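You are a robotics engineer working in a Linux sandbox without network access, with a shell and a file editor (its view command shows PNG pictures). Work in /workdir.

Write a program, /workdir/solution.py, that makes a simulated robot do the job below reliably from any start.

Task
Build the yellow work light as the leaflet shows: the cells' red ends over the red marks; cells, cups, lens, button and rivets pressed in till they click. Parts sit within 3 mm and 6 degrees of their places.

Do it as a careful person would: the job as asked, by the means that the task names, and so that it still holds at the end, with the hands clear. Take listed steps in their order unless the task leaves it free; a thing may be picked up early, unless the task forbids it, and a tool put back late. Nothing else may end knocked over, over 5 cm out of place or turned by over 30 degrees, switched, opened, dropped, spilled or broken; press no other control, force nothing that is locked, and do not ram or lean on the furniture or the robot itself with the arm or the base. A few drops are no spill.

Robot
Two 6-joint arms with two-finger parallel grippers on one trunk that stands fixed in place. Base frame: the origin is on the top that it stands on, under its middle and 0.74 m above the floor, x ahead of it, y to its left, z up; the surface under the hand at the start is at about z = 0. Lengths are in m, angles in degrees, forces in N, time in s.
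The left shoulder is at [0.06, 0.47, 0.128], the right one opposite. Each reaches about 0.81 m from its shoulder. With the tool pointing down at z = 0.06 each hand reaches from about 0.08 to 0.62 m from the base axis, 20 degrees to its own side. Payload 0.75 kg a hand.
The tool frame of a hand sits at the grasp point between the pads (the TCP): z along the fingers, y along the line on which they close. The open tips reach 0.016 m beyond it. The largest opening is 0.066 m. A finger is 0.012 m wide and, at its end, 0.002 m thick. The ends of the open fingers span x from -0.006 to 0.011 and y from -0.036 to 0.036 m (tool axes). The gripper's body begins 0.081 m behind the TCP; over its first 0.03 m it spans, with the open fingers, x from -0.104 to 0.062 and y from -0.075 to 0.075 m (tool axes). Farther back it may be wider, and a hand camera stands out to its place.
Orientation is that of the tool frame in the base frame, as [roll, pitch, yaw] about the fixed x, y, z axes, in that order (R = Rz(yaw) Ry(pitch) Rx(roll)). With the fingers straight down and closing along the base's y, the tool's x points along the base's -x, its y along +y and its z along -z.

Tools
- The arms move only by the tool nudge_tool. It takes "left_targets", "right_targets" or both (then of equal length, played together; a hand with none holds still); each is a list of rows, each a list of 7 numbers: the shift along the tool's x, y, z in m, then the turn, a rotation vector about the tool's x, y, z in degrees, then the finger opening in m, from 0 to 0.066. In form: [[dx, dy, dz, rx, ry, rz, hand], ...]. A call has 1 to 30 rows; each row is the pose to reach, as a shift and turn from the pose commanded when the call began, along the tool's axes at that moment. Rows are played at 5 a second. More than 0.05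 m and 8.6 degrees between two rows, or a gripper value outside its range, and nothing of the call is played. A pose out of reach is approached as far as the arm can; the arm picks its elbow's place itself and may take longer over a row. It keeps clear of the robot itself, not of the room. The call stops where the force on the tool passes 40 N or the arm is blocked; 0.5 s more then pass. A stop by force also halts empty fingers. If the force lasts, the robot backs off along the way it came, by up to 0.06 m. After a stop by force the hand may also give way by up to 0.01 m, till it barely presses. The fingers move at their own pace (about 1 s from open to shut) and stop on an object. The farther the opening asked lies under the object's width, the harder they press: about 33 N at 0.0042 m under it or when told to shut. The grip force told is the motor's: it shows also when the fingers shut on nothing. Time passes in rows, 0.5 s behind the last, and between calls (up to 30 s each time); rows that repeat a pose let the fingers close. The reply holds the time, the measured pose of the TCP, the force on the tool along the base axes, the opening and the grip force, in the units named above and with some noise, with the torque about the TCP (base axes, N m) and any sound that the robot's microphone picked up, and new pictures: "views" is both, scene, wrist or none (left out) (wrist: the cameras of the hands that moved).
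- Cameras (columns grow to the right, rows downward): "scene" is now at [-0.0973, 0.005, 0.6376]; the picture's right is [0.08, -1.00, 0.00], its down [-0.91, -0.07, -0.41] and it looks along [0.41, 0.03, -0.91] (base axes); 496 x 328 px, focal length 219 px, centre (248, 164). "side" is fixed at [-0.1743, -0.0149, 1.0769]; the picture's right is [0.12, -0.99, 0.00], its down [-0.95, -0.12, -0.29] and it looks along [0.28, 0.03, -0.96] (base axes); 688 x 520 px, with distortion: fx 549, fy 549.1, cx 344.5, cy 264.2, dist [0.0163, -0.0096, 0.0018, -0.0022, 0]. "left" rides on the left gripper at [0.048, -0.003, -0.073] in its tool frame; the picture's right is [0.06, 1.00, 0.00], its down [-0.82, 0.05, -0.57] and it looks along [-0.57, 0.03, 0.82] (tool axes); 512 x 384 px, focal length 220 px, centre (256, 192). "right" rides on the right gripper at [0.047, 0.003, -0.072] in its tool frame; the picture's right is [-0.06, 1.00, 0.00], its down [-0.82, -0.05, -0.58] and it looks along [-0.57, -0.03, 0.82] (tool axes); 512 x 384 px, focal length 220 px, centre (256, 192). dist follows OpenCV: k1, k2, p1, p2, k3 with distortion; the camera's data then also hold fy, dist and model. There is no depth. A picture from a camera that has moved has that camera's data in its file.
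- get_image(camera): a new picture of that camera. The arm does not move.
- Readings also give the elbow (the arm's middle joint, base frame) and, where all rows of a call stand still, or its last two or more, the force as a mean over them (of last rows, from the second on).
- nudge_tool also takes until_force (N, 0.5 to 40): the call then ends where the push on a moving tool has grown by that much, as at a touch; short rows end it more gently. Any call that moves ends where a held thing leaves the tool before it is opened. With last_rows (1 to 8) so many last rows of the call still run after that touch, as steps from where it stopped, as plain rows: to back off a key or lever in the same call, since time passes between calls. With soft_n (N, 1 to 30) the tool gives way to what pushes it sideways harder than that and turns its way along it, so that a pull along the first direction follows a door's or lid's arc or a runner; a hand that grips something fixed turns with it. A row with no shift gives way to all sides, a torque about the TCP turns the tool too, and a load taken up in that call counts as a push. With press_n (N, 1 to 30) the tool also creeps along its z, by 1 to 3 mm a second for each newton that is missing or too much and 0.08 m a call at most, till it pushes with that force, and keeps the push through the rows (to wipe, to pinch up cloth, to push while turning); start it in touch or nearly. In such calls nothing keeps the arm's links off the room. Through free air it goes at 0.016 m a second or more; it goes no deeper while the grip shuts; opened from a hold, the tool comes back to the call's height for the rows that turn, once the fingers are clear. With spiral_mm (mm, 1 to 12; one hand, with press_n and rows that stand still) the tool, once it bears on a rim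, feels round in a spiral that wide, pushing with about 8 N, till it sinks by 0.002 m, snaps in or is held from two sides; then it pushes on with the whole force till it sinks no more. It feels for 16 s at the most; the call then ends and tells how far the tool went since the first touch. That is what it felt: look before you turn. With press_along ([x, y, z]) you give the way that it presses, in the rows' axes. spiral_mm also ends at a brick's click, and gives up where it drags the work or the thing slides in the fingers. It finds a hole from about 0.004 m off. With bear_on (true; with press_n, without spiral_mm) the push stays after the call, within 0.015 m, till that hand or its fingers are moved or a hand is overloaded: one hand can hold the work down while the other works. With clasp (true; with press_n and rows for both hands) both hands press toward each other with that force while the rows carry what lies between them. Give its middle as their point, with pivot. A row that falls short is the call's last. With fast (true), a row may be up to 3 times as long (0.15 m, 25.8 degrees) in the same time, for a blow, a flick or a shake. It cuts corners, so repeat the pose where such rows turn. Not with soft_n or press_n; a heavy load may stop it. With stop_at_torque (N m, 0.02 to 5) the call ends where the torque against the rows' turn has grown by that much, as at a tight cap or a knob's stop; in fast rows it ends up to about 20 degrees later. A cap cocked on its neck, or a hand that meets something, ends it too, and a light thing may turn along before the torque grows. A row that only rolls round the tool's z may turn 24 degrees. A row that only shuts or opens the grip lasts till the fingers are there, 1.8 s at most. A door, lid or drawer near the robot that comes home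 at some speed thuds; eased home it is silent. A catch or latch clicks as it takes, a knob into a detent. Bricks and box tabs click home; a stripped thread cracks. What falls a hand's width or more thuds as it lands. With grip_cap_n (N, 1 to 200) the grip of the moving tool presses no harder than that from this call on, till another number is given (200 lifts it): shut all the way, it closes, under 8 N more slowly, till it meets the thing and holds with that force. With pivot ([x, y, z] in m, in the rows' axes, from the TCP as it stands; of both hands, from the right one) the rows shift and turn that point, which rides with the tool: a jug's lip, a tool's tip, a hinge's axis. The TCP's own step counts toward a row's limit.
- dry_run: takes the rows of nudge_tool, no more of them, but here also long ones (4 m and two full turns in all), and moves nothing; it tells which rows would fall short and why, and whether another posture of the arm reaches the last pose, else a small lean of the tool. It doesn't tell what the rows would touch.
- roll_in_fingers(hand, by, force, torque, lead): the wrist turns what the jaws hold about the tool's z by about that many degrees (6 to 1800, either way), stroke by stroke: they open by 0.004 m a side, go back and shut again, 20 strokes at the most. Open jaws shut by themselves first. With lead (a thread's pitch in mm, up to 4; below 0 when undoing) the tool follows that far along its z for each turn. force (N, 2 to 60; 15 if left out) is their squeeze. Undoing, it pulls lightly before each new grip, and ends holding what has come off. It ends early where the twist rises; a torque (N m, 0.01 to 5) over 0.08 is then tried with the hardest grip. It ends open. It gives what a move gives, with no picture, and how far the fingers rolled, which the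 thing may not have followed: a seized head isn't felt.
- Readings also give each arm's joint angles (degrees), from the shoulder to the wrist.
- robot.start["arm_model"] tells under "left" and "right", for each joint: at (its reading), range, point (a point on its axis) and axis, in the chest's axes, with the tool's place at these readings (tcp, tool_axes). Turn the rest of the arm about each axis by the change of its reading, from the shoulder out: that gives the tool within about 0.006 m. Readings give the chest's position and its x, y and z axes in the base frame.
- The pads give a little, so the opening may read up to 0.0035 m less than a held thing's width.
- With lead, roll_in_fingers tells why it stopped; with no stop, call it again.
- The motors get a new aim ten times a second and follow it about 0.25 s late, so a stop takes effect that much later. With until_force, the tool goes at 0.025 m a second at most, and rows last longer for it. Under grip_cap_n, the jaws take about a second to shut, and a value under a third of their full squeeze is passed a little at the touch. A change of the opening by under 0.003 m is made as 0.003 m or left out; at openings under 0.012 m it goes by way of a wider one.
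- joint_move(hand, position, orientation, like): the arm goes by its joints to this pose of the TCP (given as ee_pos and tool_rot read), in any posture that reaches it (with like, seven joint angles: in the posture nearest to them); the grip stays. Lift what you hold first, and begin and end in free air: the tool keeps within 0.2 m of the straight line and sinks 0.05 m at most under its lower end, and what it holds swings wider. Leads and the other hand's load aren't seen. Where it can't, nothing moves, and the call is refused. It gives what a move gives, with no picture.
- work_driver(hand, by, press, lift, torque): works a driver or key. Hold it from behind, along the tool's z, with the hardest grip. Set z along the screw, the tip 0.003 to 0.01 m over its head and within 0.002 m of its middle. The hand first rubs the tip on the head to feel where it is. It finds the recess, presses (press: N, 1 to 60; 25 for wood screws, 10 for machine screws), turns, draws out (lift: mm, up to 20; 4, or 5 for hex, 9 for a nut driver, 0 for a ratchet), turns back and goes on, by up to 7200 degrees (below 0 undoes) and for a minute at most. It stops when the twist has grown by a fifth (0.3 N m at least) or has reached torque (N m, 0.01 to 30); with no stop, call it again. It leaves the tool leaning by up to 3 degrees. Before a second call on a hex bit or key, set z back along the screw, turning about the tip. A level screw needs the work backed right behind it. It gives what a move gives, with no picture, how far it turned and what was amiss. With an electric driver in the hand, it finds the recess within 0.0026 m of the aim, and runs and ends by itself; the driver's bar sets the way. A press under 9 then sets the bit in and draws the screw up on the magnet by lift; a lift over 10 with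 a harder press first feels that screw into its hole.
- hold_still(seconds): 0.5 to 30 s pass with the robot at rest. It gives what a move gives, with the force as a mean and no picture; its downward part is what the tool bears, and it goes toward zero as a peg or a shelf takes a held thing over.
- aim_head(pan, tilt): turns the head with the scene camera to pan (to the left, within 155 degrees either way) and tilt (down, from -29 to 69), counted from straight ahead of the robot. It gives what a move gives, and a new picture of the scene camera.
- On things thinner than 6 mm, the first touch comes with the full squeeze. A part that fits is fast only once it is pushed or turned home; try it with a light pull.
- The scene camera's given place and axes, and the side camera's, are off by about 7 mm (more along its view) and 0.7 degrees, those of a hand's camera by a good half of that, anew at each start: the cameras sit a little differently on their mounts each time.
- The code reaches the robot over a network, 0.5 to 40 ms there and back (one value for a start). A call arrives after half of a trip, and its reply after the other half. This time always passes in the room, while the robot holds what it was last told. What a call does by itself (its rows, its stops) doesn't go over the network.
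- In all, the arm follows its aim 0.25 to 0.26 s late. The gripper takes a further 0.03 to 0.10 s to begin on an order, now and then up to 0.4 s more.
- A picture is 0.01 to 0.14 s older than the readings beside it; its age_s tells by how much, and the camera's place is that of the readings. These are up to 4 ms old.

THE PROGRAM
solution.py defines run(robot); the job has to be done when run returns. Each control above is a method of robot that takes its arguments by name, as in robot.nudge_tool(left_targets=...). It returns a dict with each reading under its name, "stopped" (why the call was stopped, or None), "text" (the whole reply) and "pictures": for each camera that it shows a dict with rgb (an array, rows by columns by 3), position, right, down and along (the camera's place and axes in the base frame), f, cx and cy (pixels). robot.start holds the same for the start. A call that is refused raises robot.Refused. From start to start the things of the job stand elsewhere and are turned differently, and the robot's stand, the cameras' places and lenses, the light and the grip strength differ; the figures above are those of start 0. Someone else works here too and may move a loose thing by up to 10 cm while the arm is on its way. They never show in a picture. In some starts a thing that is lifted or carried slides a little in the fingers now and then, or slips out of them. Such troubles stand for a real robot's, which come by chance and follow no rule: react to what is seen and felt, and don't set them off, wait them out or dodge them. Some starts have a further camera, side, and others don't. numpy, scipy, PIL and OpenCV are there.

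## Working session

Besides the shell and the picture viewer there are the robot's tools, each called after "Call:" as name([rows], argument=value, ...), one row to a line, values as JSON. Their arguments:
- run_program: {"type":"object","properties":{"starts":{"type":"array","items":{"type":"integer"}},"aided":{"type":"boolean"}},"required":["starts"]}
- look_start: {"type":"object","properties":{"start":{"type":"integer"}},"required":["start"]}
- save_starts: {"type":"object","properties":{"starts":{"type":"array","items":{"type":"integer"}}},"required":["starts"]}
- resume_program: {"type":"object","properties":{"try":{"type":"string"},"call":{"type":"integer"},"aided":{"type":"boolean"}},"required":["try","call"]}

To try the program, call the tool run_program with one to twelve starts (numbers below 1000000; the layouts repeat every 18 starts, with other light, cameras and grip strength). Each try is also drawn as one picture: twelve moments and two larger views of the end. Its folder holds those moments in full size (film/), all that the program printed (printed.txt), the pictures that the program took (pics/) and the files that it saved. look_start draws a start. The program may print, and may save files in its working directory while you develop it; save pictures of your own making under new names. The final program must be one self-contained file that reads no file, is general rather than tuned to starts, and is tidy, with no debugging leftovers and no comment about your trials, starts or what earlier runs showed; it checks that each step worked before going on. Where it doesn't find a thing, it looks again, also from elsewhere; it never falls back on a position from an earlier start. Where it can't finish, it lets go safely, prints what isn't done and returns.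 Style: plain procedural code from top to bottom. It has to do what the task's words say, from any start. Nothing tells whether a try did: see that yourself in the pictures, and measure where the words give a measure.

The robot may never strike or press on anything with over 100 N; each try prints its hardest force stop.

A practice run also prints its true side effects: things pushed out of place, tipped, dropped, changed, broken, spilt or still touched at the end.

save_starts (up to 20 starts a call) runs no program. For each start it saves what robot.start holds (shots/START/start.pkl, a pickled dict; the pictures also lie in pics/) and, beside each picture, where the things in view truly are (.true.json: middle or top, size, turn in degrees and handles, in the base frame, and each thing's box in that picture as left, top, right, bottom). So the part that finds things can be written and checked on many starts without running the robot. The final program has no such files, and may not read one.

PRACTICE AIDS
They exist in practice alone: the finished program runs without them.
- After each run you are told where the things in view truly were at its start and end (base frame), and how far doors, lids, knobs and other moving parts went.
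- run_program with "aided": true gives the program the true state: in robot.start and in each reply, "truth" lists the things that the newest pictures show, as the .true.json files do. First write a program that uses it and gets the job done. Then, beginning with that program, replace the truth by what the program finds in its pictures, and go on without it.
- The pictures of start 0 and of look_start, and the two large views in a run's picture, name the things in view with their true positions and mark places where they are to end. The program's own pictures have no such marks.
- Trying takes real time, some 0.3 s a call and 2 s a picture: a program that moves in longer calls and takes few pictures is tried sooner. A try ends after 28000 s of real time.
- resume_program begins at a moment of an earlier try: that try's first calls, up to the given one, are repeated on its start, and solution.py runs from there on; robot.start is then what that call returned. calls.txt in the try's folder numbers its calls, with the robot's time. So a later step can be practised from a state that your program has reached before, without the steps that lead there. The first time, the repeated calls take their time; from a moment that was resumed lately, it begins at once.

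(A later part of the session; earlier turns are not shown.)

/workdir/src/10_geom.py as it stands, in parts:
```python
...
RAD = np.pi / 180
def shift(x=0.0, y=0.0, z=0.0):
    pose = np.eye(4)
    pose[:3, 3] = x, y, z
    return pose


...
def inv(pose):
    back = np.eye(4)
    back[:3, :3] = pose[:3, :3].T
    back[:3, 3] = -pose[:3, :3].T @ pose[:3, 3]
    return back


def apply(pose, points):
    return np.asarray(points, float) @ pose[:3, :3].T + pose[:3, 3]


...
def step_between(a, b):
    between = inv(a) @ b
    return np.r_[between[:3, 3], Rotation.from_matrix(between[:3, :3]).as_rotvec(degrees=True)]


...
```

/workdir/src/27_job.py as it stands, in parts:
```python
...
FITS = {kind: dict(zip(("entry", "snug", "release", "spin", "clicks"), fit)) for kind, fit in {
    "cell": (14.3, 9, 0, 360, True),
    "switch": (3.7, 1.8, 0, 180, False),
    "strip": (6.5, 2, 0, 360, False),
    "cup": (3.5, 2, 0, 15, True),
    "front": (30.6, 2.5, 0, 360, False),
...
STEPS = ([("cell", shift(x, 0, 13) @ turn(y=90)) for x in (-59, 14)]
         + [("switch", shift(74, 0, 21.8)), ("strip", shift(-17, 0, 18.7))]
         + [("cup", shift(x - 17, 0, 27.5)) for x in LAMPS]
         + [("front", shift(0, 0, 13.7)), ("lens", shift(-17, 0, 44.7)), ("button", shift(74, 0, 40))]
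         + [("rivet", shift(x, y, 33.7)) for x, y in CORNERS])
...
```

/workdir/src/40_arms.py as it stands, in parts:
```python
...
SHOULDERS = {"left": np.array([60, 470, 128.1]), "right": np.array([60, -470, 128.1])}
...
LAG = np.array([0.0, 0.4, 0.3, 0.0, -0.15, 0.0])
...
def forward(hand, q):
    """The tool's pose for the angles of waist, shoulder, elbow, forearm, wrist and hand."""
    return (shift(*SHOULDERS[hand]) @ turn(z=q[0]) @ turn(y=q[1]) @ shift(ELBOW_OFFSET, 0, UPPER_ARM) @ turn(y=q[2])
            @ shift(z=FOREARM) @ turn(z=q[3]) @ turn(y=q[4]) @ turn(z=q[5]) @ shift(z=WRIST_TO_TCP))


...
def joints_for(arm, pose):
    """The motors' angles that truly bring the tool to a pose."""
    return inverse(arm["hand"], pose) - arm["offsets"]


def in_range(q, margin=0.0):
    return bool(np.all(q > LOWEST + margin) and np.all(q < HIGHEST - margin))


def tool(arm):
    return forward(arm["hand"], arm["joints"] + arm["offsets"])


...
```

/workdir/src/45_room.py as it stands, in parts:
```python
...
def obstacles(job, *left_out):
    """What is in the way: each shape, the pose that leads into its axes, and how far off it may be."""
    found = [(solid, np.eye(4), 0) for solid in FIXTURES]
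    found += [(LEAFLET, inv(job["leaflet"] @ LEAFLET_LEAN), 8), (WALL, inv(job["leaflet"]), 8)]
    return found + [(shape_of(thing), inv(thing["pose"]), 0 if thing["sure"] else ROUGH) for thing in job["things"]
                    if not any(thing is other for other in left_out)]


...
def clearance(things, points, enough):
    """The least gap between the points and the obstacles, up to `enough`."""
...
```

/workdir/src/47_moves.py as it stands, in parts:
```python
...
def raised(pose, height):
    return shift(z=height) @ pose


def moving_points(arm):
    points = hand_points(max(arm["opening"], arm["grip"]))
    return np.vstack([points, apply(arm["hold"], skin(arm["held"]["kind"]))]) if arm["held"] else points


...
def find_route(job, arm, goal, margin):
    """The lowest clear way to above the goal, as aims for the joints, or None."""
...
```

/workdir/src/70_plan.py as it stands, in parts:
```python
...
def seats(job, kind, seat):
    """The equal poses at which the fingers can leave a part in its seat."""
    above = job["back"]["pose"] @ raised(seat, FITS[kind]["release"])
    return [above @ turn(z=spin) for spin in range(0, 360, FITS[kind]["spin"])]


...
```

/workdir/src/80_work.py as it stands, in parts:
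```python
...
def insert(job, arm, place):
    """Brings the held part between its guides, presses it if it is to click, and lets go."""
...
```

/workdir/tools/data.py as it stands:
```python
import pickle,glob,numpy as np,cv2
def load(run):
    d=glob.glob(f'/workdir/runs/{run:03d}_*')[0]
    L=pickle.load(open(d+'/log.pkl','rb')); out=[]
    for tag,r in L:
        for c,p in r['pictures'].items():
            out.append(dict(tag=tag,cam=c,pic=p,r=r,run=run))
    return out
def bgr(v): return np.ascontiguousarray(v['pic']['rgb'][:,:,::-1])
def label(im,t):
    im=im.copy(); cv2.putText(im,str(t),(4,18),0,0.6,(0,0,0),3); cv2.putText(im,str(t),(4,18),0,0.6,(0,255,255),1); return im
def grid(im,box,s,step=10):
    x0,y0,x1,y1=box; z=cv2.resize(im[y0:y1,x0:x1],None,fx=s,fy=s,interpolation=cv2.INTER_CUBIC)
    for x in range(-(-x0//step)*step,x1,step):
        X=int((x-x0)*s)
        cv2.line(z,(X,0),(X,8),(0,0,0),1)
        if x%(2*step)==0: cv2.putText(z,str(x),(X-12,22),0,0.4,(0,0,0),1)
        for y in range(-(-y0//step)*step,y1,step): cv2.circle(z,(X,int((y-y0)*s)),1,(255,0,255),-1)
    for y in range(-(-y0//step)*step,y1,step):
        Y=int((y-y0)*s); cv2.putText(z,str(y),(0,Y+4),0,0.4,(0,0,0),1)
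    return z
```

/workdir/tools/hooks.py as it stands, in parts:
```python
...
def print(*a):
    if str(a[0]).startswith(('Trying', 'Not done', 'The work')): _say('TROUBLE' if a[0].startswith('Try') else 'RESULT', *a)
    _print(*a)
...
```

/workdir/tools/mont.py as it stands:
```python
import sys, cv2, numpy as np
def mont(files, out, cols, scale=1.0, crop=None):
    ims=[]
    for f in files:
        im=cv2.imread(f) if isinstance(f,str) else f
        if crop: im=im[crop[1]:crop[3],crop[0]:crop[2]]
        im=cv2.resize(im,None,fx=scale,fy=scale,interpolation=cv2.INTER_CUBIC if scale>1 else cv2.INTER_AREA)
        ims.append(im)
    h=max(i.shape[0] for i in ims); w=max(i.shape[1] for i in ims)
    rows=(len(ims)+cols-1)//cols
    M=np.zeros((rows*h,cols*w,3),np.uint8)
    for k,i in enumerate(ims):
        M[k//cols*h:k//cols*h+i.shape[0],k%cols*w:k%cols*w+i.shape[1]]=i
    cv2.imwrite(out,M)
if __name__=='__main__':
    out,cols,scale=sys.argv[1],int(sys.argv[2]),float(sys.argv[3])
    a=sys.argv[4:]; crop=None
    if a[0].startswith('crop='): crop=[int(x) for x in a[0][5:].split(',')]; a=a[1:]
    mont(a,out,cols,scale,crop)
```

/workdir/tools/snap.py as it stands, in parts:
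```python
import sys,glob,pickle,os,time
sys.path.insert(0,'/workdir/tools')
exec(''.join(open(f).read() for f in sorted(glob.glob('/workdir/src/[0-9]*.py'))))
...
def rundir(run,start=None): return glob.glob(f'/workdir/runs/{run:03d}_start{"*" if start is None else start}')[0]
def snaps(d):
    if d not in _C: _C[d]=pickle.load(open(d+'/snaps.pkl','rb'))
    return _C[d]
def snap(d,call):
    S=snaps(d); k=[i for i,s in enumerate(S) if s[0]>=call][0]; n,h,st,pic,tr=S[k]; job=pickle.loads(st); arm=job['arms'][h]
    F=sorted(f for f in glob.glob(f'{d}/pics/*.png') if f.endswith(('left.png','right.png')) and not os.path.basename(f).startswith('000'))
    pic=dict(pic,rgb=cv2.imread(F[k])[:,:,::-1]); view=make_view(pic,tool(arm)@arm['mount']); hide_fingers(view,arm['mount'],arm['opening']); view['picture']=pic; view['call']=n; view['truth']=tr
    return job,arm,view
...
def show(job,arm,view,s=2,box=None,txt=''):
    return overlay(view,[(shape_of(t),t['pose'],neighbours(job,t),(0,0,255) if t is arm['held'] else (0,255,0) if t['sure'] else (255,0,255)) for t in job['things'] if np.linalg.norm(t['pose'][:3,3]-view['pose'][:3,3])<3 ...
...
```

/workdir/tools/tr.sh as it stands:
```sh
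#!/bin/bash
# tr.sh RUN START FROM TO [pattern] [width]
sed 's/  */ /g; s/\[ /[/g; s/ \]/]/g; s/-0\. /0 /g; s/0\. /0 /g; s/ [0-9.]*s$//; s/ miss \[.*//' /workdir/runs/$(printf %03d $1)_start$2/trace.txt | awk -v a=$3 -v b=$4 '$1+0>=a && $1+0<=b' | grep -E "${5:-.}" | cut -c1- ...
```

View /workdir/v/a.png

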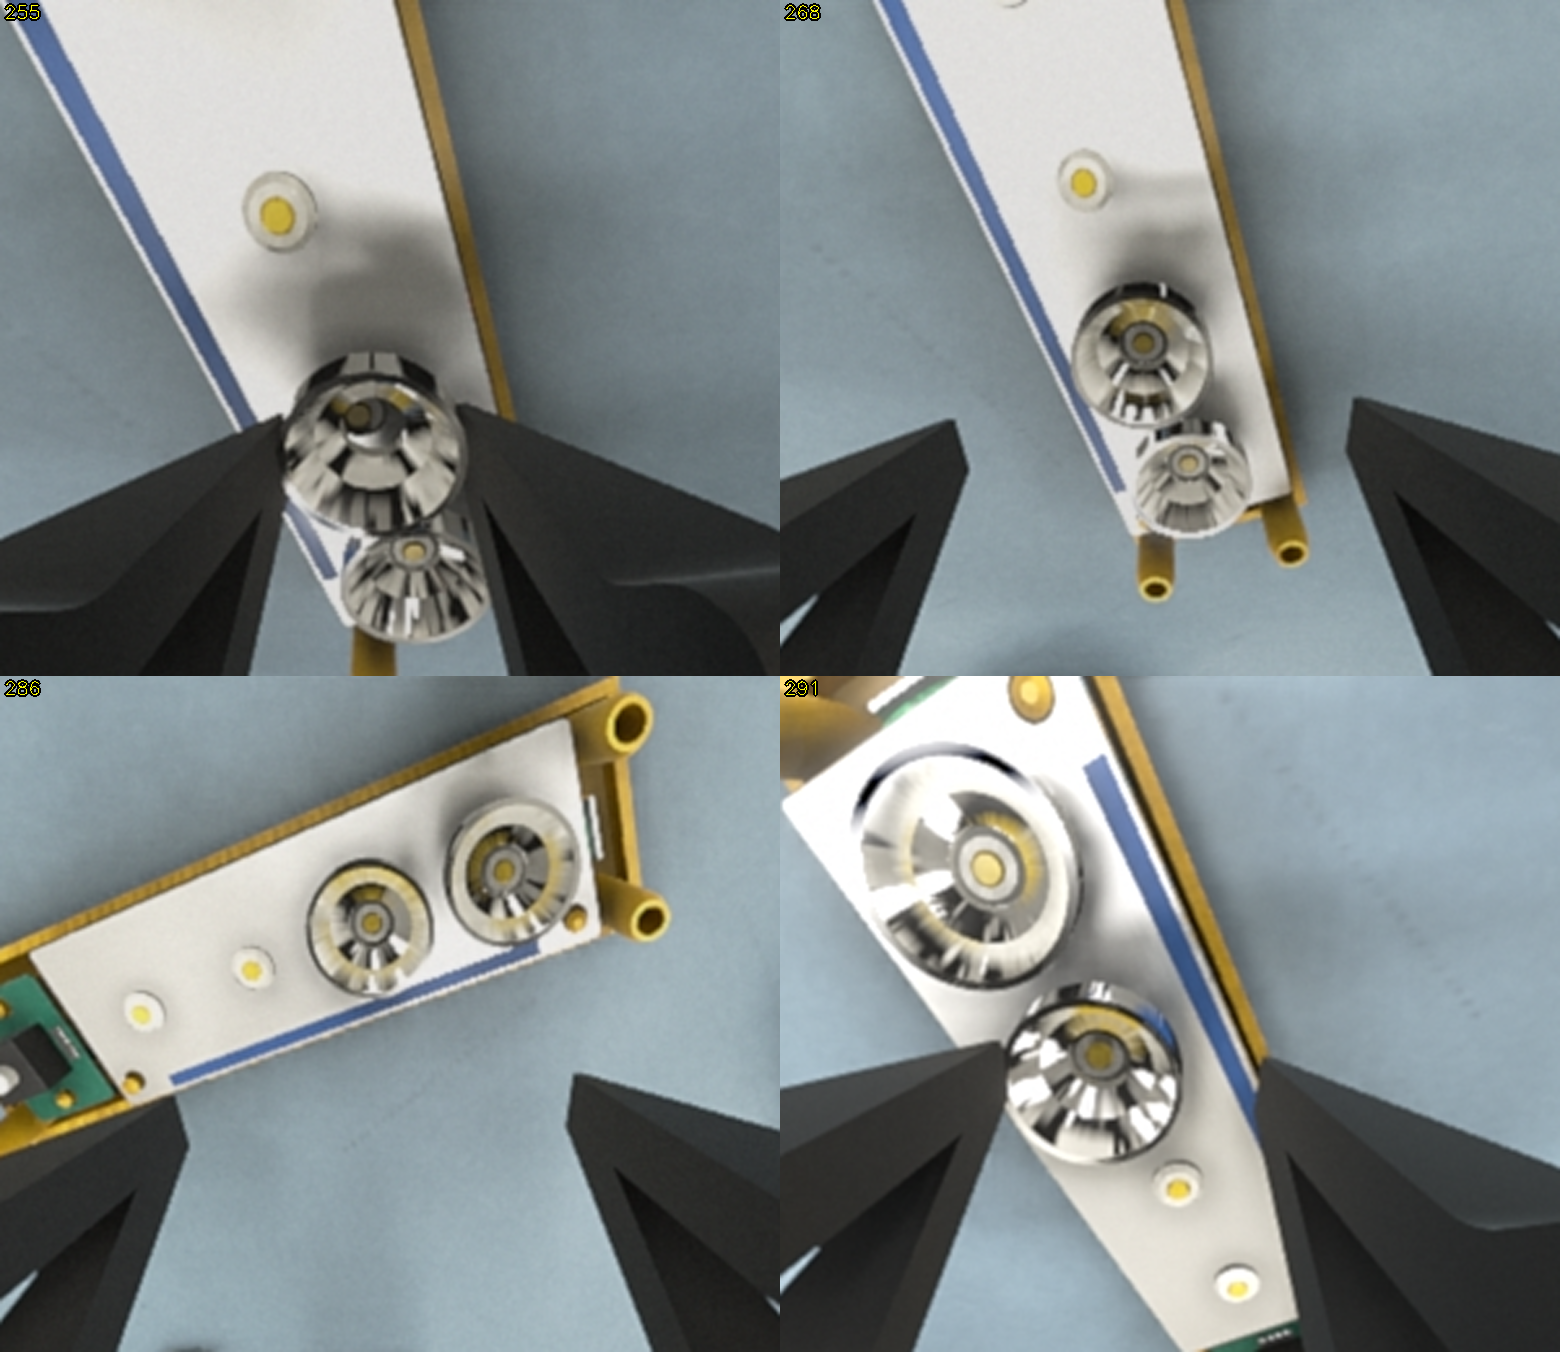

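```bash
cd /workdir && for s in 23 35 18; do echo == $s; tools/tr.sh 16 $s 88 660 "press|heard|DONE|feel|sink.*/(1[0-9]|[89]) *$" 150 | sed 's/ back \[.*//; s/TEXT heard: //' | awk '{ $2=""; print }' | grep -v "^$" | head -${N:-62}; done | head -120
```

```text
== 23
99  snap
99  sink 0.0,0.4,12.8/4 0.3,-0.1,8.0/5 0.3,-0.3,5.8/10 0.2,-0.2,3.0/9 0.3,-0.1,1.9/9
103  DONE cell by hand [-0.8 0.3 -0.2]
127  sink 0.7,0.5,13.2/4 -0.1,0.5,7.7/4 0.1,-0.0,5.9/11 0.2,-0.3,5.2/13
128  snap
129  press -0.4,0.6,-4.3/8 -0.4,0.8,-5.1/6
133  DONE cell by hand [0.4 -0.3 -2.2]
160  sink -0.4,-1.2,6.1/8 0.2,-3.0,6.1/14
170  sink 0.5,-0.0,4.8/9 0.2,-0.4,-0.1/10
174  DONE switch by hand [-0.3 0 -2.]
204  sink -0.4,0.1,6.7/4 -0.4,0.6,2.4/8 -0.4,0.8,2.3/10
208  DONE strip by hand [0.1 -0.6 0.1]
232  sink -0.2,0.6,5.1/5 -0.0,1.5,4.2/13 0.1,1.6,4.1/14
242  sink -0.1,-0.8,3.9/4 0.1,-0.4,3.8/8
246  snap
247  press -0.1,0.3,-0.3/12 -0.2,0.2,-0.4/18 -0.5,-0.2,-0.5/21 -0.1,0.0,-1.9/29 -0.5,-0.4,-1.9/4
251  DONE cup by hand [0.4 0 -0.4]
275  sink -0.3,0.2,3.5/11 -0.2,0.4,3.5/13
277  snap
278  press 0.0,0.0,-0.1/13 -0.0,-0.1,-0.8/21 -0.7,-1.3,-0.9/3
282  DONE cup by hand [0.8 -0.1 0.3]
304  sink -0.0,0.2,3.4/10 0.0,0.7,3.2/16
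306  snap
307  press 0.1,0.0,-0.1/14 -0.1,-0.1,-1.0/18 -0.0,-0.2,-1.0/8
311  DONE cup by hand [0.1 -0.1 -0.1]
336  sink 0.4,-0.0,5.2/6 0.3,0.6,4.6/14
347  sink -0.2,1.2,5.3/12 -0.1,1.5,5.3/16
348  feel moved [-2.4 -1. 0 -0.7 -0.5 0.1] F [0.9 -2.1 10.1]
359  sink 0.0,1.7,8.7/13
368  sink 0.1,-0.4,7.7/14
369  feel moved [0.3 2.1 -2.5 0.1 0 0.2] F [0 -1.3 9.8]
372  snap
373  press -0.1,-0.2,-0.2/15 -0.1,-0.4,-0.3/18 0.2,-0.4,-0.8/23 0.2,-0.4,-0.8/5
377  DONE cup by hand [-1.2 -0.1 2.4]
411  sink -0.9,-0.4,31.5/4 -0.6,0.2,25.9/5 -0.5,0.2,20.3/6 -0.4,-0.0,14.5/4 -0.6,-0.4,8.8/4 -0.3,0.5,2.8/4 -0.4,0.1,1.8/7 -0.5,0.4,1.8/11
415  DONE front by hand [0.3 -0.3 -0.4]
461  sink 0.4,-0.6,4.8/11 0.5,-1.0,4.8/14
472  sink -0.3,-1.0,5.6/12 0.3,-2.3,5.7/16
473  feel moved [1.7 0 -1. -0.5 -0.3 2.6] F [0.1 0.3 9.1]
485  sink 0.6,0.0,5.6/13 0.7,-0.1,5.5/16
495  sink 0.1,0.1,5.5/11 0.1,-0.1,5.4/16
496  feel moved [0.9 2.1 0.1 0 0.2 0.5] F [-0.5 1.6 9.3]
501  press -0.1,-0.0,0.1/18 -0.1,-0.1,0.0/22 -0.3,-0.0,-0.1/26 -0.4,-0.0,-0.2/32 -0.4,-0.1,0.2/7
514  sink 2.1,0.7,5.7/11 2.3,0.1,5.8/16
519  press 0.0,-0.0,-0.1/16 0.0,0.1,-0.2/22 -0.0,0.0,-0.3/27 -0.0,0.1,-0.3/31 -0.1,0.0,0.0/10
530  sink -0.2,-0.4,3.9/12 -0.1,-0.6,3.9/15
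533  snap
534  press -0.1,0.2,-0.1/13 -0.0,0.2,-0.4/20 -0.6,0.5,-1.2/26 -0.7,0.7,-1.0/2
538  DONE lens by hand [0.7 0.5 0.9]
564  sink -0.1,-1.0,10.9/9 -0.1,-1.8,10.5/14
578  sink 0.3,-0.2,9.9/3 0.5,-0.7,7.1/9 0.0,-1.0,6.2/11 0.1,-1.1,2.8/13 0.0,-1.3,2.8/11
580  snap
581  press -0.0,-0.0,-0.0/12 -0.4,0.6,-0.9/20 -0.4,0.6,-0.8/10
585  DONE button by hand [0.6 -0.3 0.]
603  sink -0.2,0.7,1.3/11 -0.1,0.4,1.3/15
632  sink 0.4,0.4,8.7/4 0.8,0.5,5.6/7 1.1,0.3,5.5/12
655  sink -0.0,0.8,9.6/4 0.7,0.3,8.2/12 1.0,0.0,8.0/15
657  snap
658  press 0.2,0.3,-0.1/16 -0.3,0.4,-1.2/20 -0.5,0.4,-0.9/2
660  DONE rivet by hand [0.1 -0.7 4.]
== 35
116  snap
116  sink -0.7,1.0,14.8/4 -0.2,-0.0,9.7/8 -0.1,-0.3,8.3/13 -0.1,-0.1,5.5/10 -0.2,-0.1,3.8/14
120  DONE cell by hand [0.2 0.6 1.6]
150  snap
150  sink 0.6,0.9,15.7/3 0.1,-0.1,10.0/4 0.1,-0.7,6.8/8 0.4,-0.7,3.2/9 0.3,-0.4,0.9/10
154  DONE cell by hand [-0.2 1.2 -1.1]
184  DONE switch by hand [0.4 -0.5 -1.3]
211  sink -0.0,-0.0,3.9/4 0.1,-0.1,1.4/5 0.1,0.1,1.3/10
215  DONE strip by hand [-0.3 0.3 -0.8]
239  sink -0.4,0.2,4.1/6 -0.1,0.8,3.8/14
242  snap
243  press 0.0,-0.2,0.0/13 0.1,-0.2,-0.1/17 -0.3,-0.6,-1.1/27 -0.2,-0.7,-1.0/4
247  DONE cup by hand [0.2 -0.3 0.8]
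274  sink -0.2,-0.9,4.7/4 0.1,-0.2,3.7/12 0.2,0.0,3.6/14
276  snap
277  press 0.0,0.0,0.0/12 0.0,-0.4,-1.0/20 0.0,-0.7,-1.0/4
281  DONE cup by hand [0.2 0.1 0.5]
306  sink 0.0,0.6,5.1/4 0.5,-0.1,3.8/15 0.5,-0.2,3.7/13
310  snap
311  press -0.1,0.0,-0.0/12 0.0,0.0,-0.1/21 0.2,-0.1,-0.2/22 0.1,0.3,-1.2/28 -0.1,0.2,-1.1/6
315  DONE cup by hand [-1.1 0.4 0.6]
340  sink -0.5,-0.4,4.2/3 -0.3,0.2,3.7/10
345  snap
345  press 0.0,-0.2,-0.0/10 0.0,-0.3,-0.1/17 0.0,-0.4,-0.2/23 -0.1,-0.4,-0.3/30 0.2,-0.4,-0.8/7
349  DONE cup by hand [-0.6 -2.3 0.6]
379  sink -0.7,0.1,30.3/4 -0.2,0.2,23.5/4 -1.0,0.0,17.9/4 -1.1,-0.2,9.7/4 -1.0,0.6,4.2/4 -1.1,0.6,2.0/11 -1.0,0.7,2.1/9
383  DONE front by hand [0.1 -0.6 -0.1]
408  sink 0.3,-0.0,4.4/10 0.5,-0.4,4.4/14
419  sink 0.7,-0.4,4.3/10 0.8,-0.9,4.3/16
420  feel moved [2. 1.9 0.2 -0.2 -0.2 0.3] F [-0.5 -2. 9.9]
432  sink 0.3,-0.9,4.7/13 0.3,-1.0,4.7/14
444  sink -0.1,0.1,4.8/8 0.4,-1.1,4.7/15
445  feel moved [4.6 1.6 0.3 -0.6 0.6 -1.1] F [-2.5 0.2 9.8]
450  press 0.2,-0.0,-0.1/19 0.3,-0.0,-0.1/24 0.4,0.1,-0.2/28 0.8,0.4,-0.3/34 0.7,0.2,0.0/7
463  sink 0.8,-0.4,4.8/12 1.1,-1.0,4.9/14
468  press 0.1,0.1,0.0/14 0.0,0.1,-0.1/16 0.0,0.2,-0.1/24 -0.0,0.4,-0.3/30 -0.3,0.5,0.0/6
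481  sink 0.6,-1.2,4.8/10 1.0,-2.0,5.0/14
482  feel moved [0.8 1.3 0 -0.4 0.8 -0.7] F [-1.3 -0.9 9.9]
487  press 0.2,0.0,0.0/11 0.4,0.1,-0.1/18 0.5,0.1,-0.2/24 0.7,0.2,-0.1/25 4.1,1.7,-0.1/4
499  sink 0.2,-0.0,4.8/8 0.5,-0.5,4.7/16
504  press -0.1,0.1,-0.1/14 0.0,0.1,-0.2/17 0.0,0.1,-0.2/20 0.1,0.0,-0.3/36 -0.1,-0.1,-0.1/10
511  sink -1.8,1.7,3.4/16 -1.9,1.7,3.4/16
541  sink -1.5,1.0,4.4/4 -1.3,0.8,4.4/8
553  sink 0.8,-0.7,3.8/11 0.8,-0.8,3.8/14
558  press 0.0,0.1,-0.1/14 0.1,0.1,-0.1/21 0.1,0.1,-0.2/28 0.1,0.2,-0.3/32 0.0,0.2,0.0/8
568  sink 0.9,-1.0,9.9/8 1.1,-1.8,9.8/15
574  press 0.1,0.0,0.0/18 0.1,-0.0,-0.1/22 0.1,0.1,-0.1/23 0.2,0.1,-0.1/31 0.0,-0.1,-0.0/3 -0.1,0.2,0.1/-3
603  sink -0.4,-0.3,4.4/8 -0.1,0.6,3.3/14 0.0,0.7,3.3/15
608  press 0.0,0.0,0.0/16 0.0,0.1,0.0/19 0.0,0.1,0.0/24 0.0,0.2,-0.1/33 0.0,0.1,0.0/4
618  sink 0.2,0.1,10.9/8 0.3,1.3,10.9/17
624  press 0.0,-0.1,0.0/16 0.0,0.0,0.0/20 0.0,0.0,0.0/29 0.0,0.0,0.0/31 1.3,-1.0,0.3/2 1.3,-0.8,0.3/-3
653  sink 0.1,1.0,4.4/4 0.8,1.8,3.8/13
658  press -0.1,0.0,-0.1/18 -0.1,0.0,-0.2/21 -0.0,0.0,-0.2/22 -0.0,-0.1,-0.2/26 -0.3,-0.7,-0.2/8
== 18
96  snap
96  sink 0.1,-0.6,16.0/4 0.3,-0.3,9.1/4 -0.2,-0.3,6.1/10 -0.3,0.0,2.1/8
100  DONE cell by hand [-0.8 -2. -0.]
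126  sink 0.2,0.0,12.1/4 0.1,0.1,8.0/5 0.1,-0.2,5.9/12 0.1,-0.3,5.6/15
```

```bash
cd /workdir && tools/tr.sh 16 18 232 238 "press|sink" 200; tools/tr.sh 16 23 160 210 "sink|DONE|align|fit s|plan" 260; python3 - <<'E'
import sys; sys.path.insert(0,'tools')
from snap import *
d=rundir(16,23)
for s in snaps(d):
    if 160<=s[0]<=420 and s[4]:
        T=s[4]['things'] if isinstance(s[4],dict) else s[4]
        x=[(t['name'][-6:],t['centre'],t['tilt'],t['yaw']) for t in T if 'switch' in t['name']]
        if x: print(s[0],x)
ims=[]
for c in (174,198,208,222):
    job,arm,view=snap(d,c); ims.append(show(job,arm,view,1.55,(0,0,512,384)))
mont(ims,'/workdir/v/a.png',2)
E
```

```text
234 415 press -0.1,0.1,-0.0/15 -0.1,-0.5,-0.9/18 -0.0,-0.6,-0.8/4
160 296 sink -0.4,-1.2,6.1/8 0.2,-3.0,6.1/14
168 309 align 2 from [-0.5 1.2 -5.3 1.1 0.1 0.] to [0.3 0.6 -1.6 0.2 0.2 -0.] trim [16 -30 -14 -14 -4 14]
170 312 sink 0.5,-0.0,4.8/9 0.2,-0.4,-0.1/10
174 317 fit switch r6 s0.76 n110 step [-0.4 0.2 0.4 0.8 0.2 -0.1] at [172.7 -55.8 20.1 -151.1]
174 317 DONE switch by hand [-0.3 0 -2.] back [0.235, -0.02, 0.022] -151.0 | board[73.9 1.3 34.] y-180 t0; cell[-58.7 -0.6 14.] y0 t2; cell[13.9 0.3 13.] y0 t4
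178 323 fit strip r28 s0.95 n236 step [-0.1 -0.1 0 0 0 -0.] at [148.9 64.4 -0.3 -96.2]
178 323 plan strip cost 0.7 right open 59 tool [149.3 67.8 18.7 179.8 0 -96.2] -> [255. -9.9 38.1 179.9 0 -150.8]
184 339 fit strip r9 s0.89 n217 step [-1.1 -0.5 -0.4 0.2 -0.1 0.1] at [148.5 65.6 -0.7 -96.1]
185 342 align 1 from [0.4 -4.2 -8.7 -0.7 0.4 -0.1] to [-0.5 -0.3 -2.6 -0.4 -0.1 0.] trim [18 -27 -25 -7 14 12]
188 346 sink -0.8,0.0,10.6/4 -0.7,-0.5,3.6/4 -0.7,-0.6,-0.6/4
201 368 align 3 from [-0.8 -0.9 -9.2 -1.4 1.2 -0.2] to [-0.3 -0.6 -1.8 -0.2 -0.1 -0.1] trim [20 -35 -44 -8 12 2]
204 372 sink -0.4,0.1,6.7/4 -0.4,0.6,2.4/8 -0.4,0.8,2.3/10
208 376 fit strip r6 s0.93 n126 step [-0.3 0.3 -0.1 -0.2 -0.1 -0.1] at [251.4 -9.8 18.5 -150.6]
208 376 DONE strip by hand [0.1 -0.6 0.1] back [0.235, -0.02, 0.022] -150.0 | board[76.3 2.1 37.] y-175 t10; strip[-17.5 -0.3 25.] y0 t0; cell[-58.7 0.4 14.] y-1 t2; cell[13.9 0.1 13.] y0 t4
210 380 plan cup cost 0.4 right open 41 tool [211.6 -291.5 23.5 -180 0 -135.] -> [299.3 16.6 50.7 -179.9 -0.1 -150.5]
163 [(' board', [0.163, -0.042, 0.058], 3, 30.0)]
166 [(' board', [0.17, -0.055, 0.039], 1, 29.0)]
174 [(' board', [0.171, -0.057, 0.034], 0, 29.0)]
178 [(' board', [0.171, -0.057, 0.034], 0, 29.0)]
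184 [(' board', [0.171, -0.057, 0.034], 0, 29.0)]
191 [(' board', [0.171, -0.057, 0.034], 0, 29.0)]
195 [(' board', [0.17, -0.06, 0.037], 10, 35.0)]
198 [(' board', [0.17, -0.06, 0.037], 10, 35.0)]
208 [(' board', [0.17, -0.06, 0.037], 10, 35.0)]
210 [(' board', [0.17, -0.06, 0.037], 10, 35.0)]
213 [(' board', [0.17, -0.06, 0.037], 10, 35.0)]
220 [(' board', [0.17, -0.06, 0.037], 10, 35.0)]
222 [(' board', [0.17, -0.06, 0.037], 10, 35.0)]
225 [(' board', [0.17, -0.06, 0.037], 10, 35.0)]
235 [(' board', [0.171, -0.06, 0.037], 10, 35.0)]
238 [(' board', [0.171, -0.06, 0.037], 10, 35.0)]
251 [(' board', [0.171, -0.06, 0.037], 10, 35.0)]
255 [(' board', [0.171, -0.06, 0.037], 10, 35.0)]
258 [(' board', [0.171, -0.06, 0.037], 10, 35.0)]
266 [(' board', [0.171, -0.06, 0.037], 10, 35.0)]
268 [(' board', [0.171, -0.06, 0.037], 10, 35.0)]
271 [(' board', [0.171, -0.06, 0.037], 10, 35.0)]
282 [(' board', [0.171, -0.059, 0.037], 10, 35.0)]
286 [(' board', [0.171, -0.059, 0.037], 10, 35.0)]
289 [(' board', [0.171, -0.059, 0.037], 10, 35.0)]
296 [(' board', [0.171, -0.059, 0.037], 10, 35.0)]
298 [(' board', [0.171, -0.059, 0.037], 10, 35.0)]
301 [(' board', [0.171, -0.059, 0.037], 10, 35.0)]
311 [(' board', [0.171, -0.059, 0.037], 10, 35.0)]
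314 [(' board', [0.171, -0.059, 0.037], 10, 35.0)]
317 [(' board', [0.171, -0.059, 0.037], 10, 35.0)]
324 [(' board', [0.171, -0.059, 0.037], 10, 35.0)]
328 [(' board', [0.171, -0.059, 0.037], 10, 35.0)]
331 [(' board', [0.171, -0.059, 0.037], 10, 35.0)]
339 [(' board', [0.171, -0.061, 0.037], 10, 36.0)]
342 [(' board', [0.171, -0.061, 0.037], 10, 36.0)]
353 [(' board', [0.168, -0.059, 0.034], 0, 29.0)]
356 [(' board', [0.168, -0.059, 0.034], 0, 29.0)]
362 [(' board', [0.165, -0.06, 0.034], 0, 30.0)]
365 [(' board', [0.165, -0.06, 0.034], 0, 30.0)]
377 [(' board', [0.165, -0.06, 0.034], 0, 30.0)]
381 [(' board', [0.165, -0.06, 0.034], 0, 30.0)]
384 [(' board', [0.165, -0.06, 0.034], 0, 30.0)]
393 [(' board', [0.165, -0.06, 0.034], 0, 30.0)]
397 [(' board', [0.165, -0.06, 0.034], 0, 30.0)]
400 [(' board', [0.165, -0.06, 0.034], 0, 30.0)]
415 [(' board', [0.165, -0.06, 0.034], 0, 30.0)]
418 [(' board', [0.165, -0.06, 0.034], 0, 30.0)]
```

View /workdir/v/a.png

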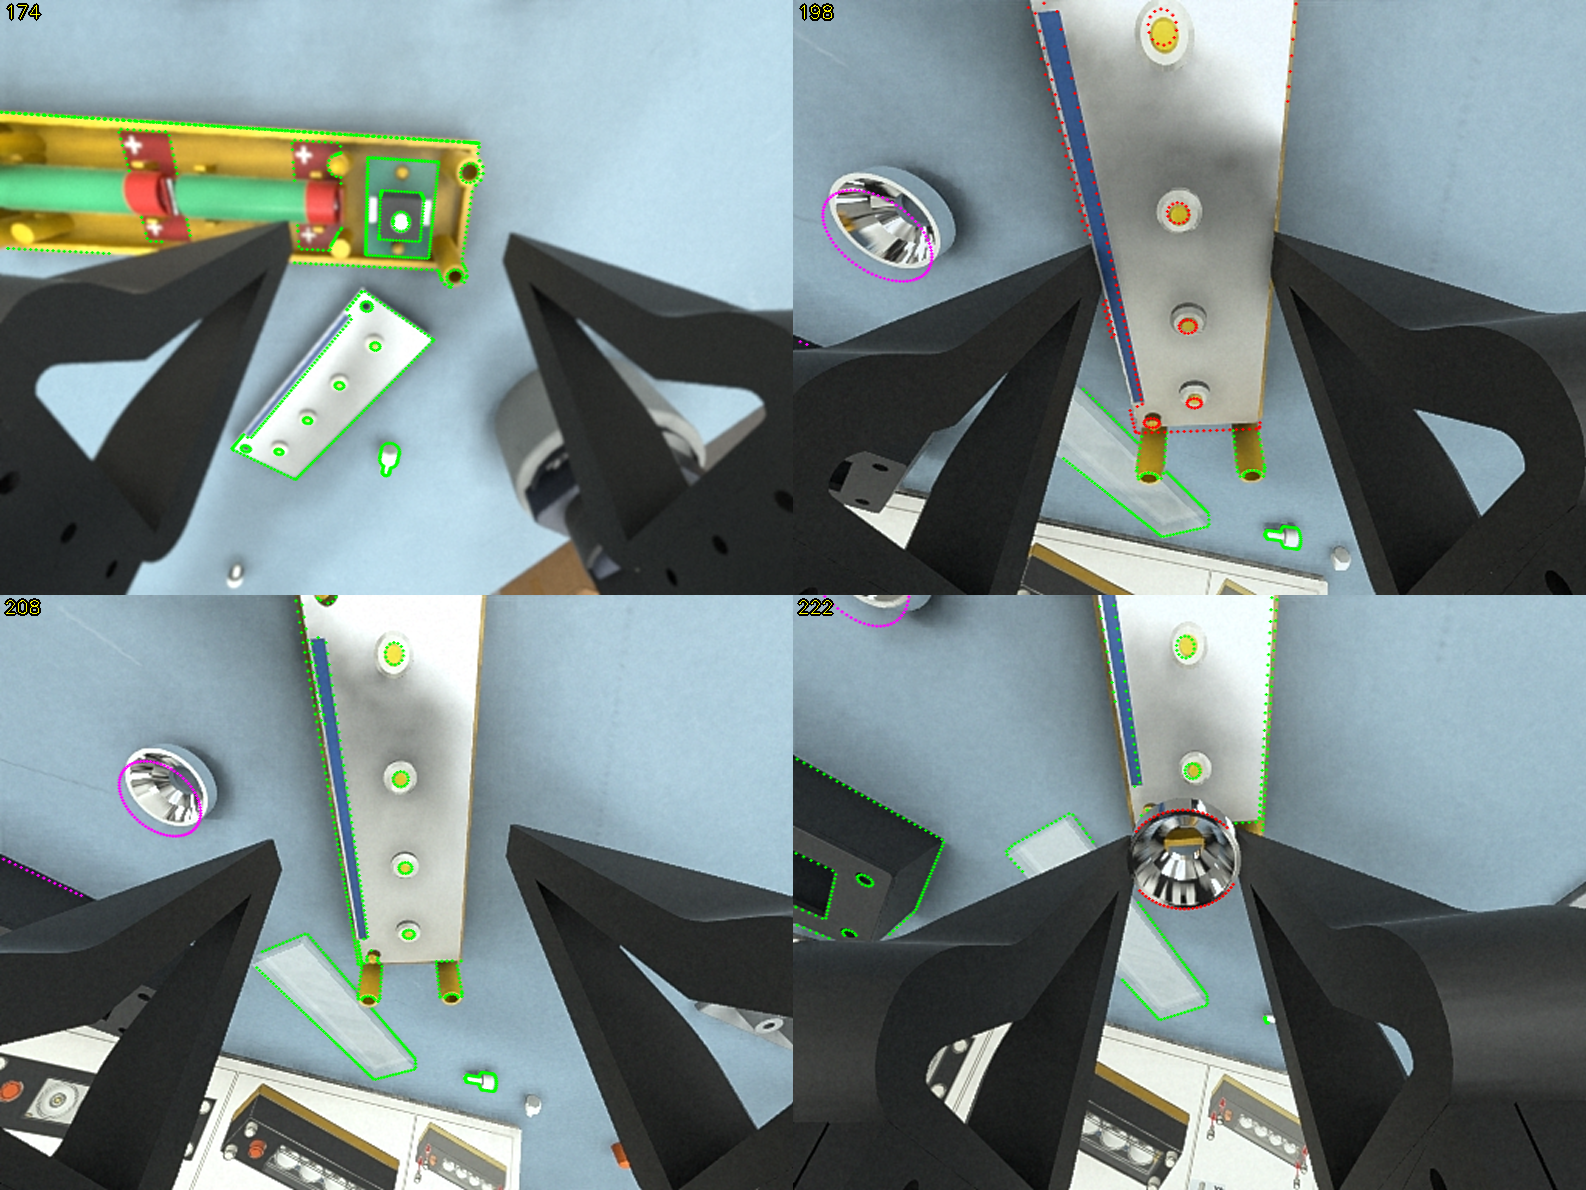

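```bash
cd /workdir && python3 - <<'E'
import sys; sys.path.insert(0,'tools')
from snap import *
d=rundir(16,32)
for s in snaps(d):
    if 130<=s[0]<=175 and s[4]:
        T=s[4]['things'] if isinstance(s[4],dict) else s[4]
        x=[(t['name'][-6:],t['centre'],t['tilt'],t['yaw']) for t in T if 'switch' in t['name'] or 'back' in t['name']]
        job=pickle.loads(s[2]); print(s[0],x,tool(job['arms'][s[1]])[:3,3])
ims=[]
for c in (153,165):
    job,arm,view=snap(d,c); ims.append(show(job,arm,view,1.55,(0,0,512,384)))
mont(ims,'/workdir/v/a.png',2)
E
```

```text
136 [('t back', [0.235, 0.036, 0.022], 0, 165.0), (' board', [0.434, -0.072, 0.012], 0, -84.0)] [218.31  45.4   60.45]
142 [('t back', [0.235, 0.036, 0.022], 0, 165.0), (' board', [0.434, -0.072, 0.012], 0, -84.0)] [432.45 -49.39  75.63]
145 [('t back', [0.235, 0.036, 0.022], 0, 165.0), (' board', [0.434, -0.072, 0.012], 0, -84.0)] [428.77 -71.79  37.7 ]
153 [('t back', [0.235, 0.036, 0.022], 0, 165.0), (' board', [0.431, -0.075, 0.021], 2, -85.0)] [429.29 -71.7   31.9 ]
165 [('t back', [0.152, 0.088, 0.022], 0, 171.0), (' board', [0.172, 0.045, 0.01], 110, -124.0)] [153.65  36.92 138.98]
167 [('t back', [0.152, 0.088, 0.022], 0, 171.0), (' board', [0.172, 0.045, 0.01], 110, -124.0)] [154.89  40.92 180.2 ]
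171 [('t back', [0.152, 0.088, 0.022], 0, 171.0), (' board', [0.172, 0.045, 0.01], 110, -124.0)] [ 82.3  103.08  91.46]
173 [('t back', [0.152, 0.088, 0.022], 0, 171.0), (' board', [0.172, 0.045, 0.01], 110, -124.0)] [ 70.64 104.13 137.6 ]
```

View /workdir/v/a.png

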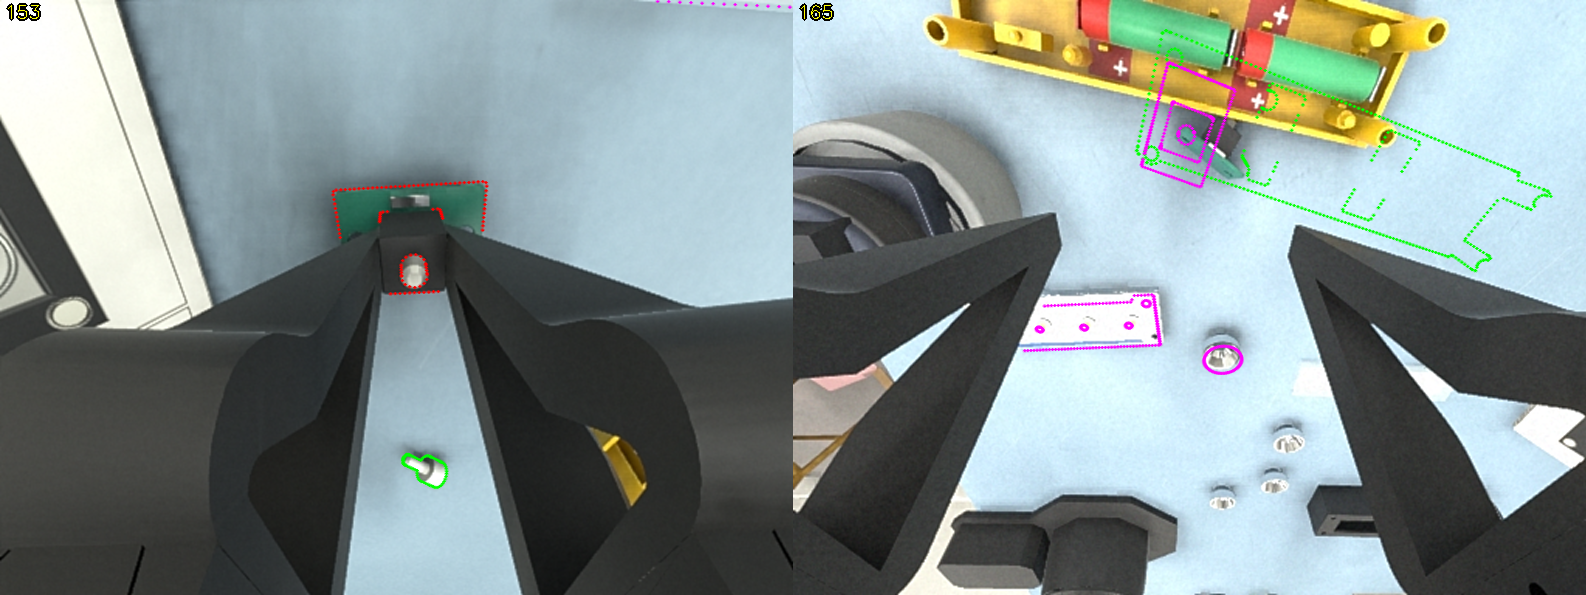

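```bash
cd /workdir && python3 - <<'E'
import sys; sys.path.insert(0,'tools')
from snap import *
for st,c,step in ((32,153,2),(23,429,9),(23,190,3)):
    d=rundir(16,st); job,arm,view=snap(d,c); kind,seat=STEPS[step]
    thing=arm['held']
    ch=min([(np.linalg.norm(step_between(t@inv(arm['hold']),tool(arm))[3:]),i) for i,t in enumerate(seats(job,kind,seat))])
    print(st,kind,'tool',tool(arm)[:3,3],'aim-joints',arm['aim']-arm['joints'],'aim pose',forward(arm['hand'],arm['aim']+arm['offsets'])[:3,3])
    for t in seats(job,kind,seat):
        goal=raised(t,FITS[kind]['entry']+35)@inv(arm['hold'])
        if kind!='switch': goal=shift(*70*goal[:3,1])@goal
        if not in_range(joints_for(arm,goal)): continue
        pts,around=moving_points(arm),obstacles(job,thing)
        print(' margins',[round(clearance(around, apply(raised(p,150),pts),11),1) for p in (tool(arm),goal)])
        way=find_route(job,arm,goal,10)
        if way is None: continue
        P=[forward(arm['hand'],q+arm['offsets']-LAG) for q in way]
        print(' ',[(int(p[0,3]),int(p[1,3]),int(apply(p,pts)[:,2].min()-10),int(clearance(around,apply(raised(p,-10),pts),30))) for p in P])
E
```

```text
32 switch tool [429.29 -71.7   31.9 ] aim-joints [-0.02 -2.19 -0.81  0.04  0.41 -0.02] aim pose [432.97 -67.75  56.96]
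 margins [11, 11]
  [(429, -71, 45, 30), (416, -60, 46, 30), (403, -49, 47, 30), (390, -39, 49, 30), (376, -29, 50, 30), (363, -20, 52, 19), (348, -11, 53, 10), (334, -2, 54, 11), (319, 5, 56, 12), (304, 12, 57, 14), (289, 19, 59, 23), (274, 26, 60, 30), (258, 32, 62, 30), (243, 38, 63, 30), (227, 43, 64, 30), (211, 48, 66, 30), (195, 52, 67, 30), (178, 56, 69, 30), (162, 59, 70, 26)]
 margins [11, 11]
  [(429, -71, 58, 30), (416, -60, 58, 30), (404, -50, 59, 30), (391, -40, 60, 30), (377, -30, 60, 30), (364, -21, 61, 25), (350, -12, 62, 18), (336, -4, 62, 19), (322, 3, 63, 19), (307, 11, 64, 20), (292, 18, 65, 23), (277, 24, 65, 30), (262, 31, 66, 30), (247, 36, 67, 30), (231, 41, 67, 30), (215, 46, 68, 30), (200, 50, 69, 30), (184, 54, 69, 30), (168, 57, 70, 26)]
23 lens tool [395.7   21.2   26.01] aim-joints [ 0.01 -2.09 -0.82  0.01  0.21  0.04] aim pose [399.39  16.51  50.84]
 margins [11, 11]
  [(395, 21, 45, 21), (386, 19, 47, 20), (376, 17, 50, 17), (367, 16, 52, 12), (357, 15, 55, 10), (348, 15, 58, 12), (338, 15, 60, 14), (328, 15, 63, 16), (318, 16, 66, 19), (308, 17, 68, 21), (298, 19, 71, 24), (289, 21, 74, 26), (279, 23, 76, 29), (269, 26, 79, 30), (259, 29, 82, 30), (250, 32, 84, 30), (240, 36, 87, 30), (231, 40, 89, 30), (222, 44, 92, 30), (212, 49, 95, 30)]
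23 strip tool [147.48  64.13  25.8 ] aim-joints [ 0.01 -2.34 -0.73  0.01  0.02  0.03] aim pose [148.42  70.97  51.78]
 margins [11, 11]
  [(147, 64, 12, 17), (158, 63, 20, 21), (168, 62, 29, 26), (179, 60, 37, 30), (189, 58, 46, 30), (199, 56, 55, 30), (210, 53, 63, 30), (220, 50, 72, 30)]
```

```bash
cd /workdir && python3 - <<'E'
import sys; sys.path.insert(0,'tools')
from snap import *
import matplotlib
E
python3 - <<'E'
import sys; sys.path.insert(0,'/workdir/tools')
from snap import *
img=np.full((900,1500,3),255,np.uint8); cols={23:(255,0,0),18:(0,160,0),35:(0,0,255),32:(200,0,200)}
for st in cols:
    for s in snaps(rundir(16,st)):
        job=pickle.loads(s[2]); arm=job['arms'][s[1]]; q=arm['joints']; e=arm['aim']-q
        T=tool(arm); w=apply(T,(0,0,-199.8))-SHOULDERS[arm['hand']]; r=np.hypot(*w[:2])
        fore=np.sin((q[1]+q[2])*RAD)*300
        for k,(x,y) in enumerate([(r,e[0]),(r,e[1]),(fore*2,e[2]),(r,e[3]),(r,e[4]),(r,e[5])]):
            ox,oy=(k%3)*500,(k//3)*450
            p=(int(ox+(x-150)),int(oy+170-y*100))
            if arm['hand']=='left': cv2.circle(img,p,3,cols[st],-1)
            else: cv2.drawMarker(img,p,cols[st],cv2.MARKER_CROSS,7)
for k in range(6):
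    ox,oy=(k%3)*500,(k//3)*450
    for y in (1,0,-1,-2): cv2.line(img,(ox,oy+170-y*100),(ox+480,oy+170-y*100),(180,180,180)); cv2.putText(img,str(y),(ox,oy+168-y*100),0,.5,(0,0,0))
    for x in (300,400,500,600): cv2.putText(img,str(x),(ox+x-150,oy+440),0,.4,(0,0,0))
cv2.imwrite('/workdir/v/a.png',img)
E
```

```text
Traceback (most recent call last):
  File "<stdin>", line 3, in <module>
ModuleNotFoundError: No module named 'matplotlib'
```

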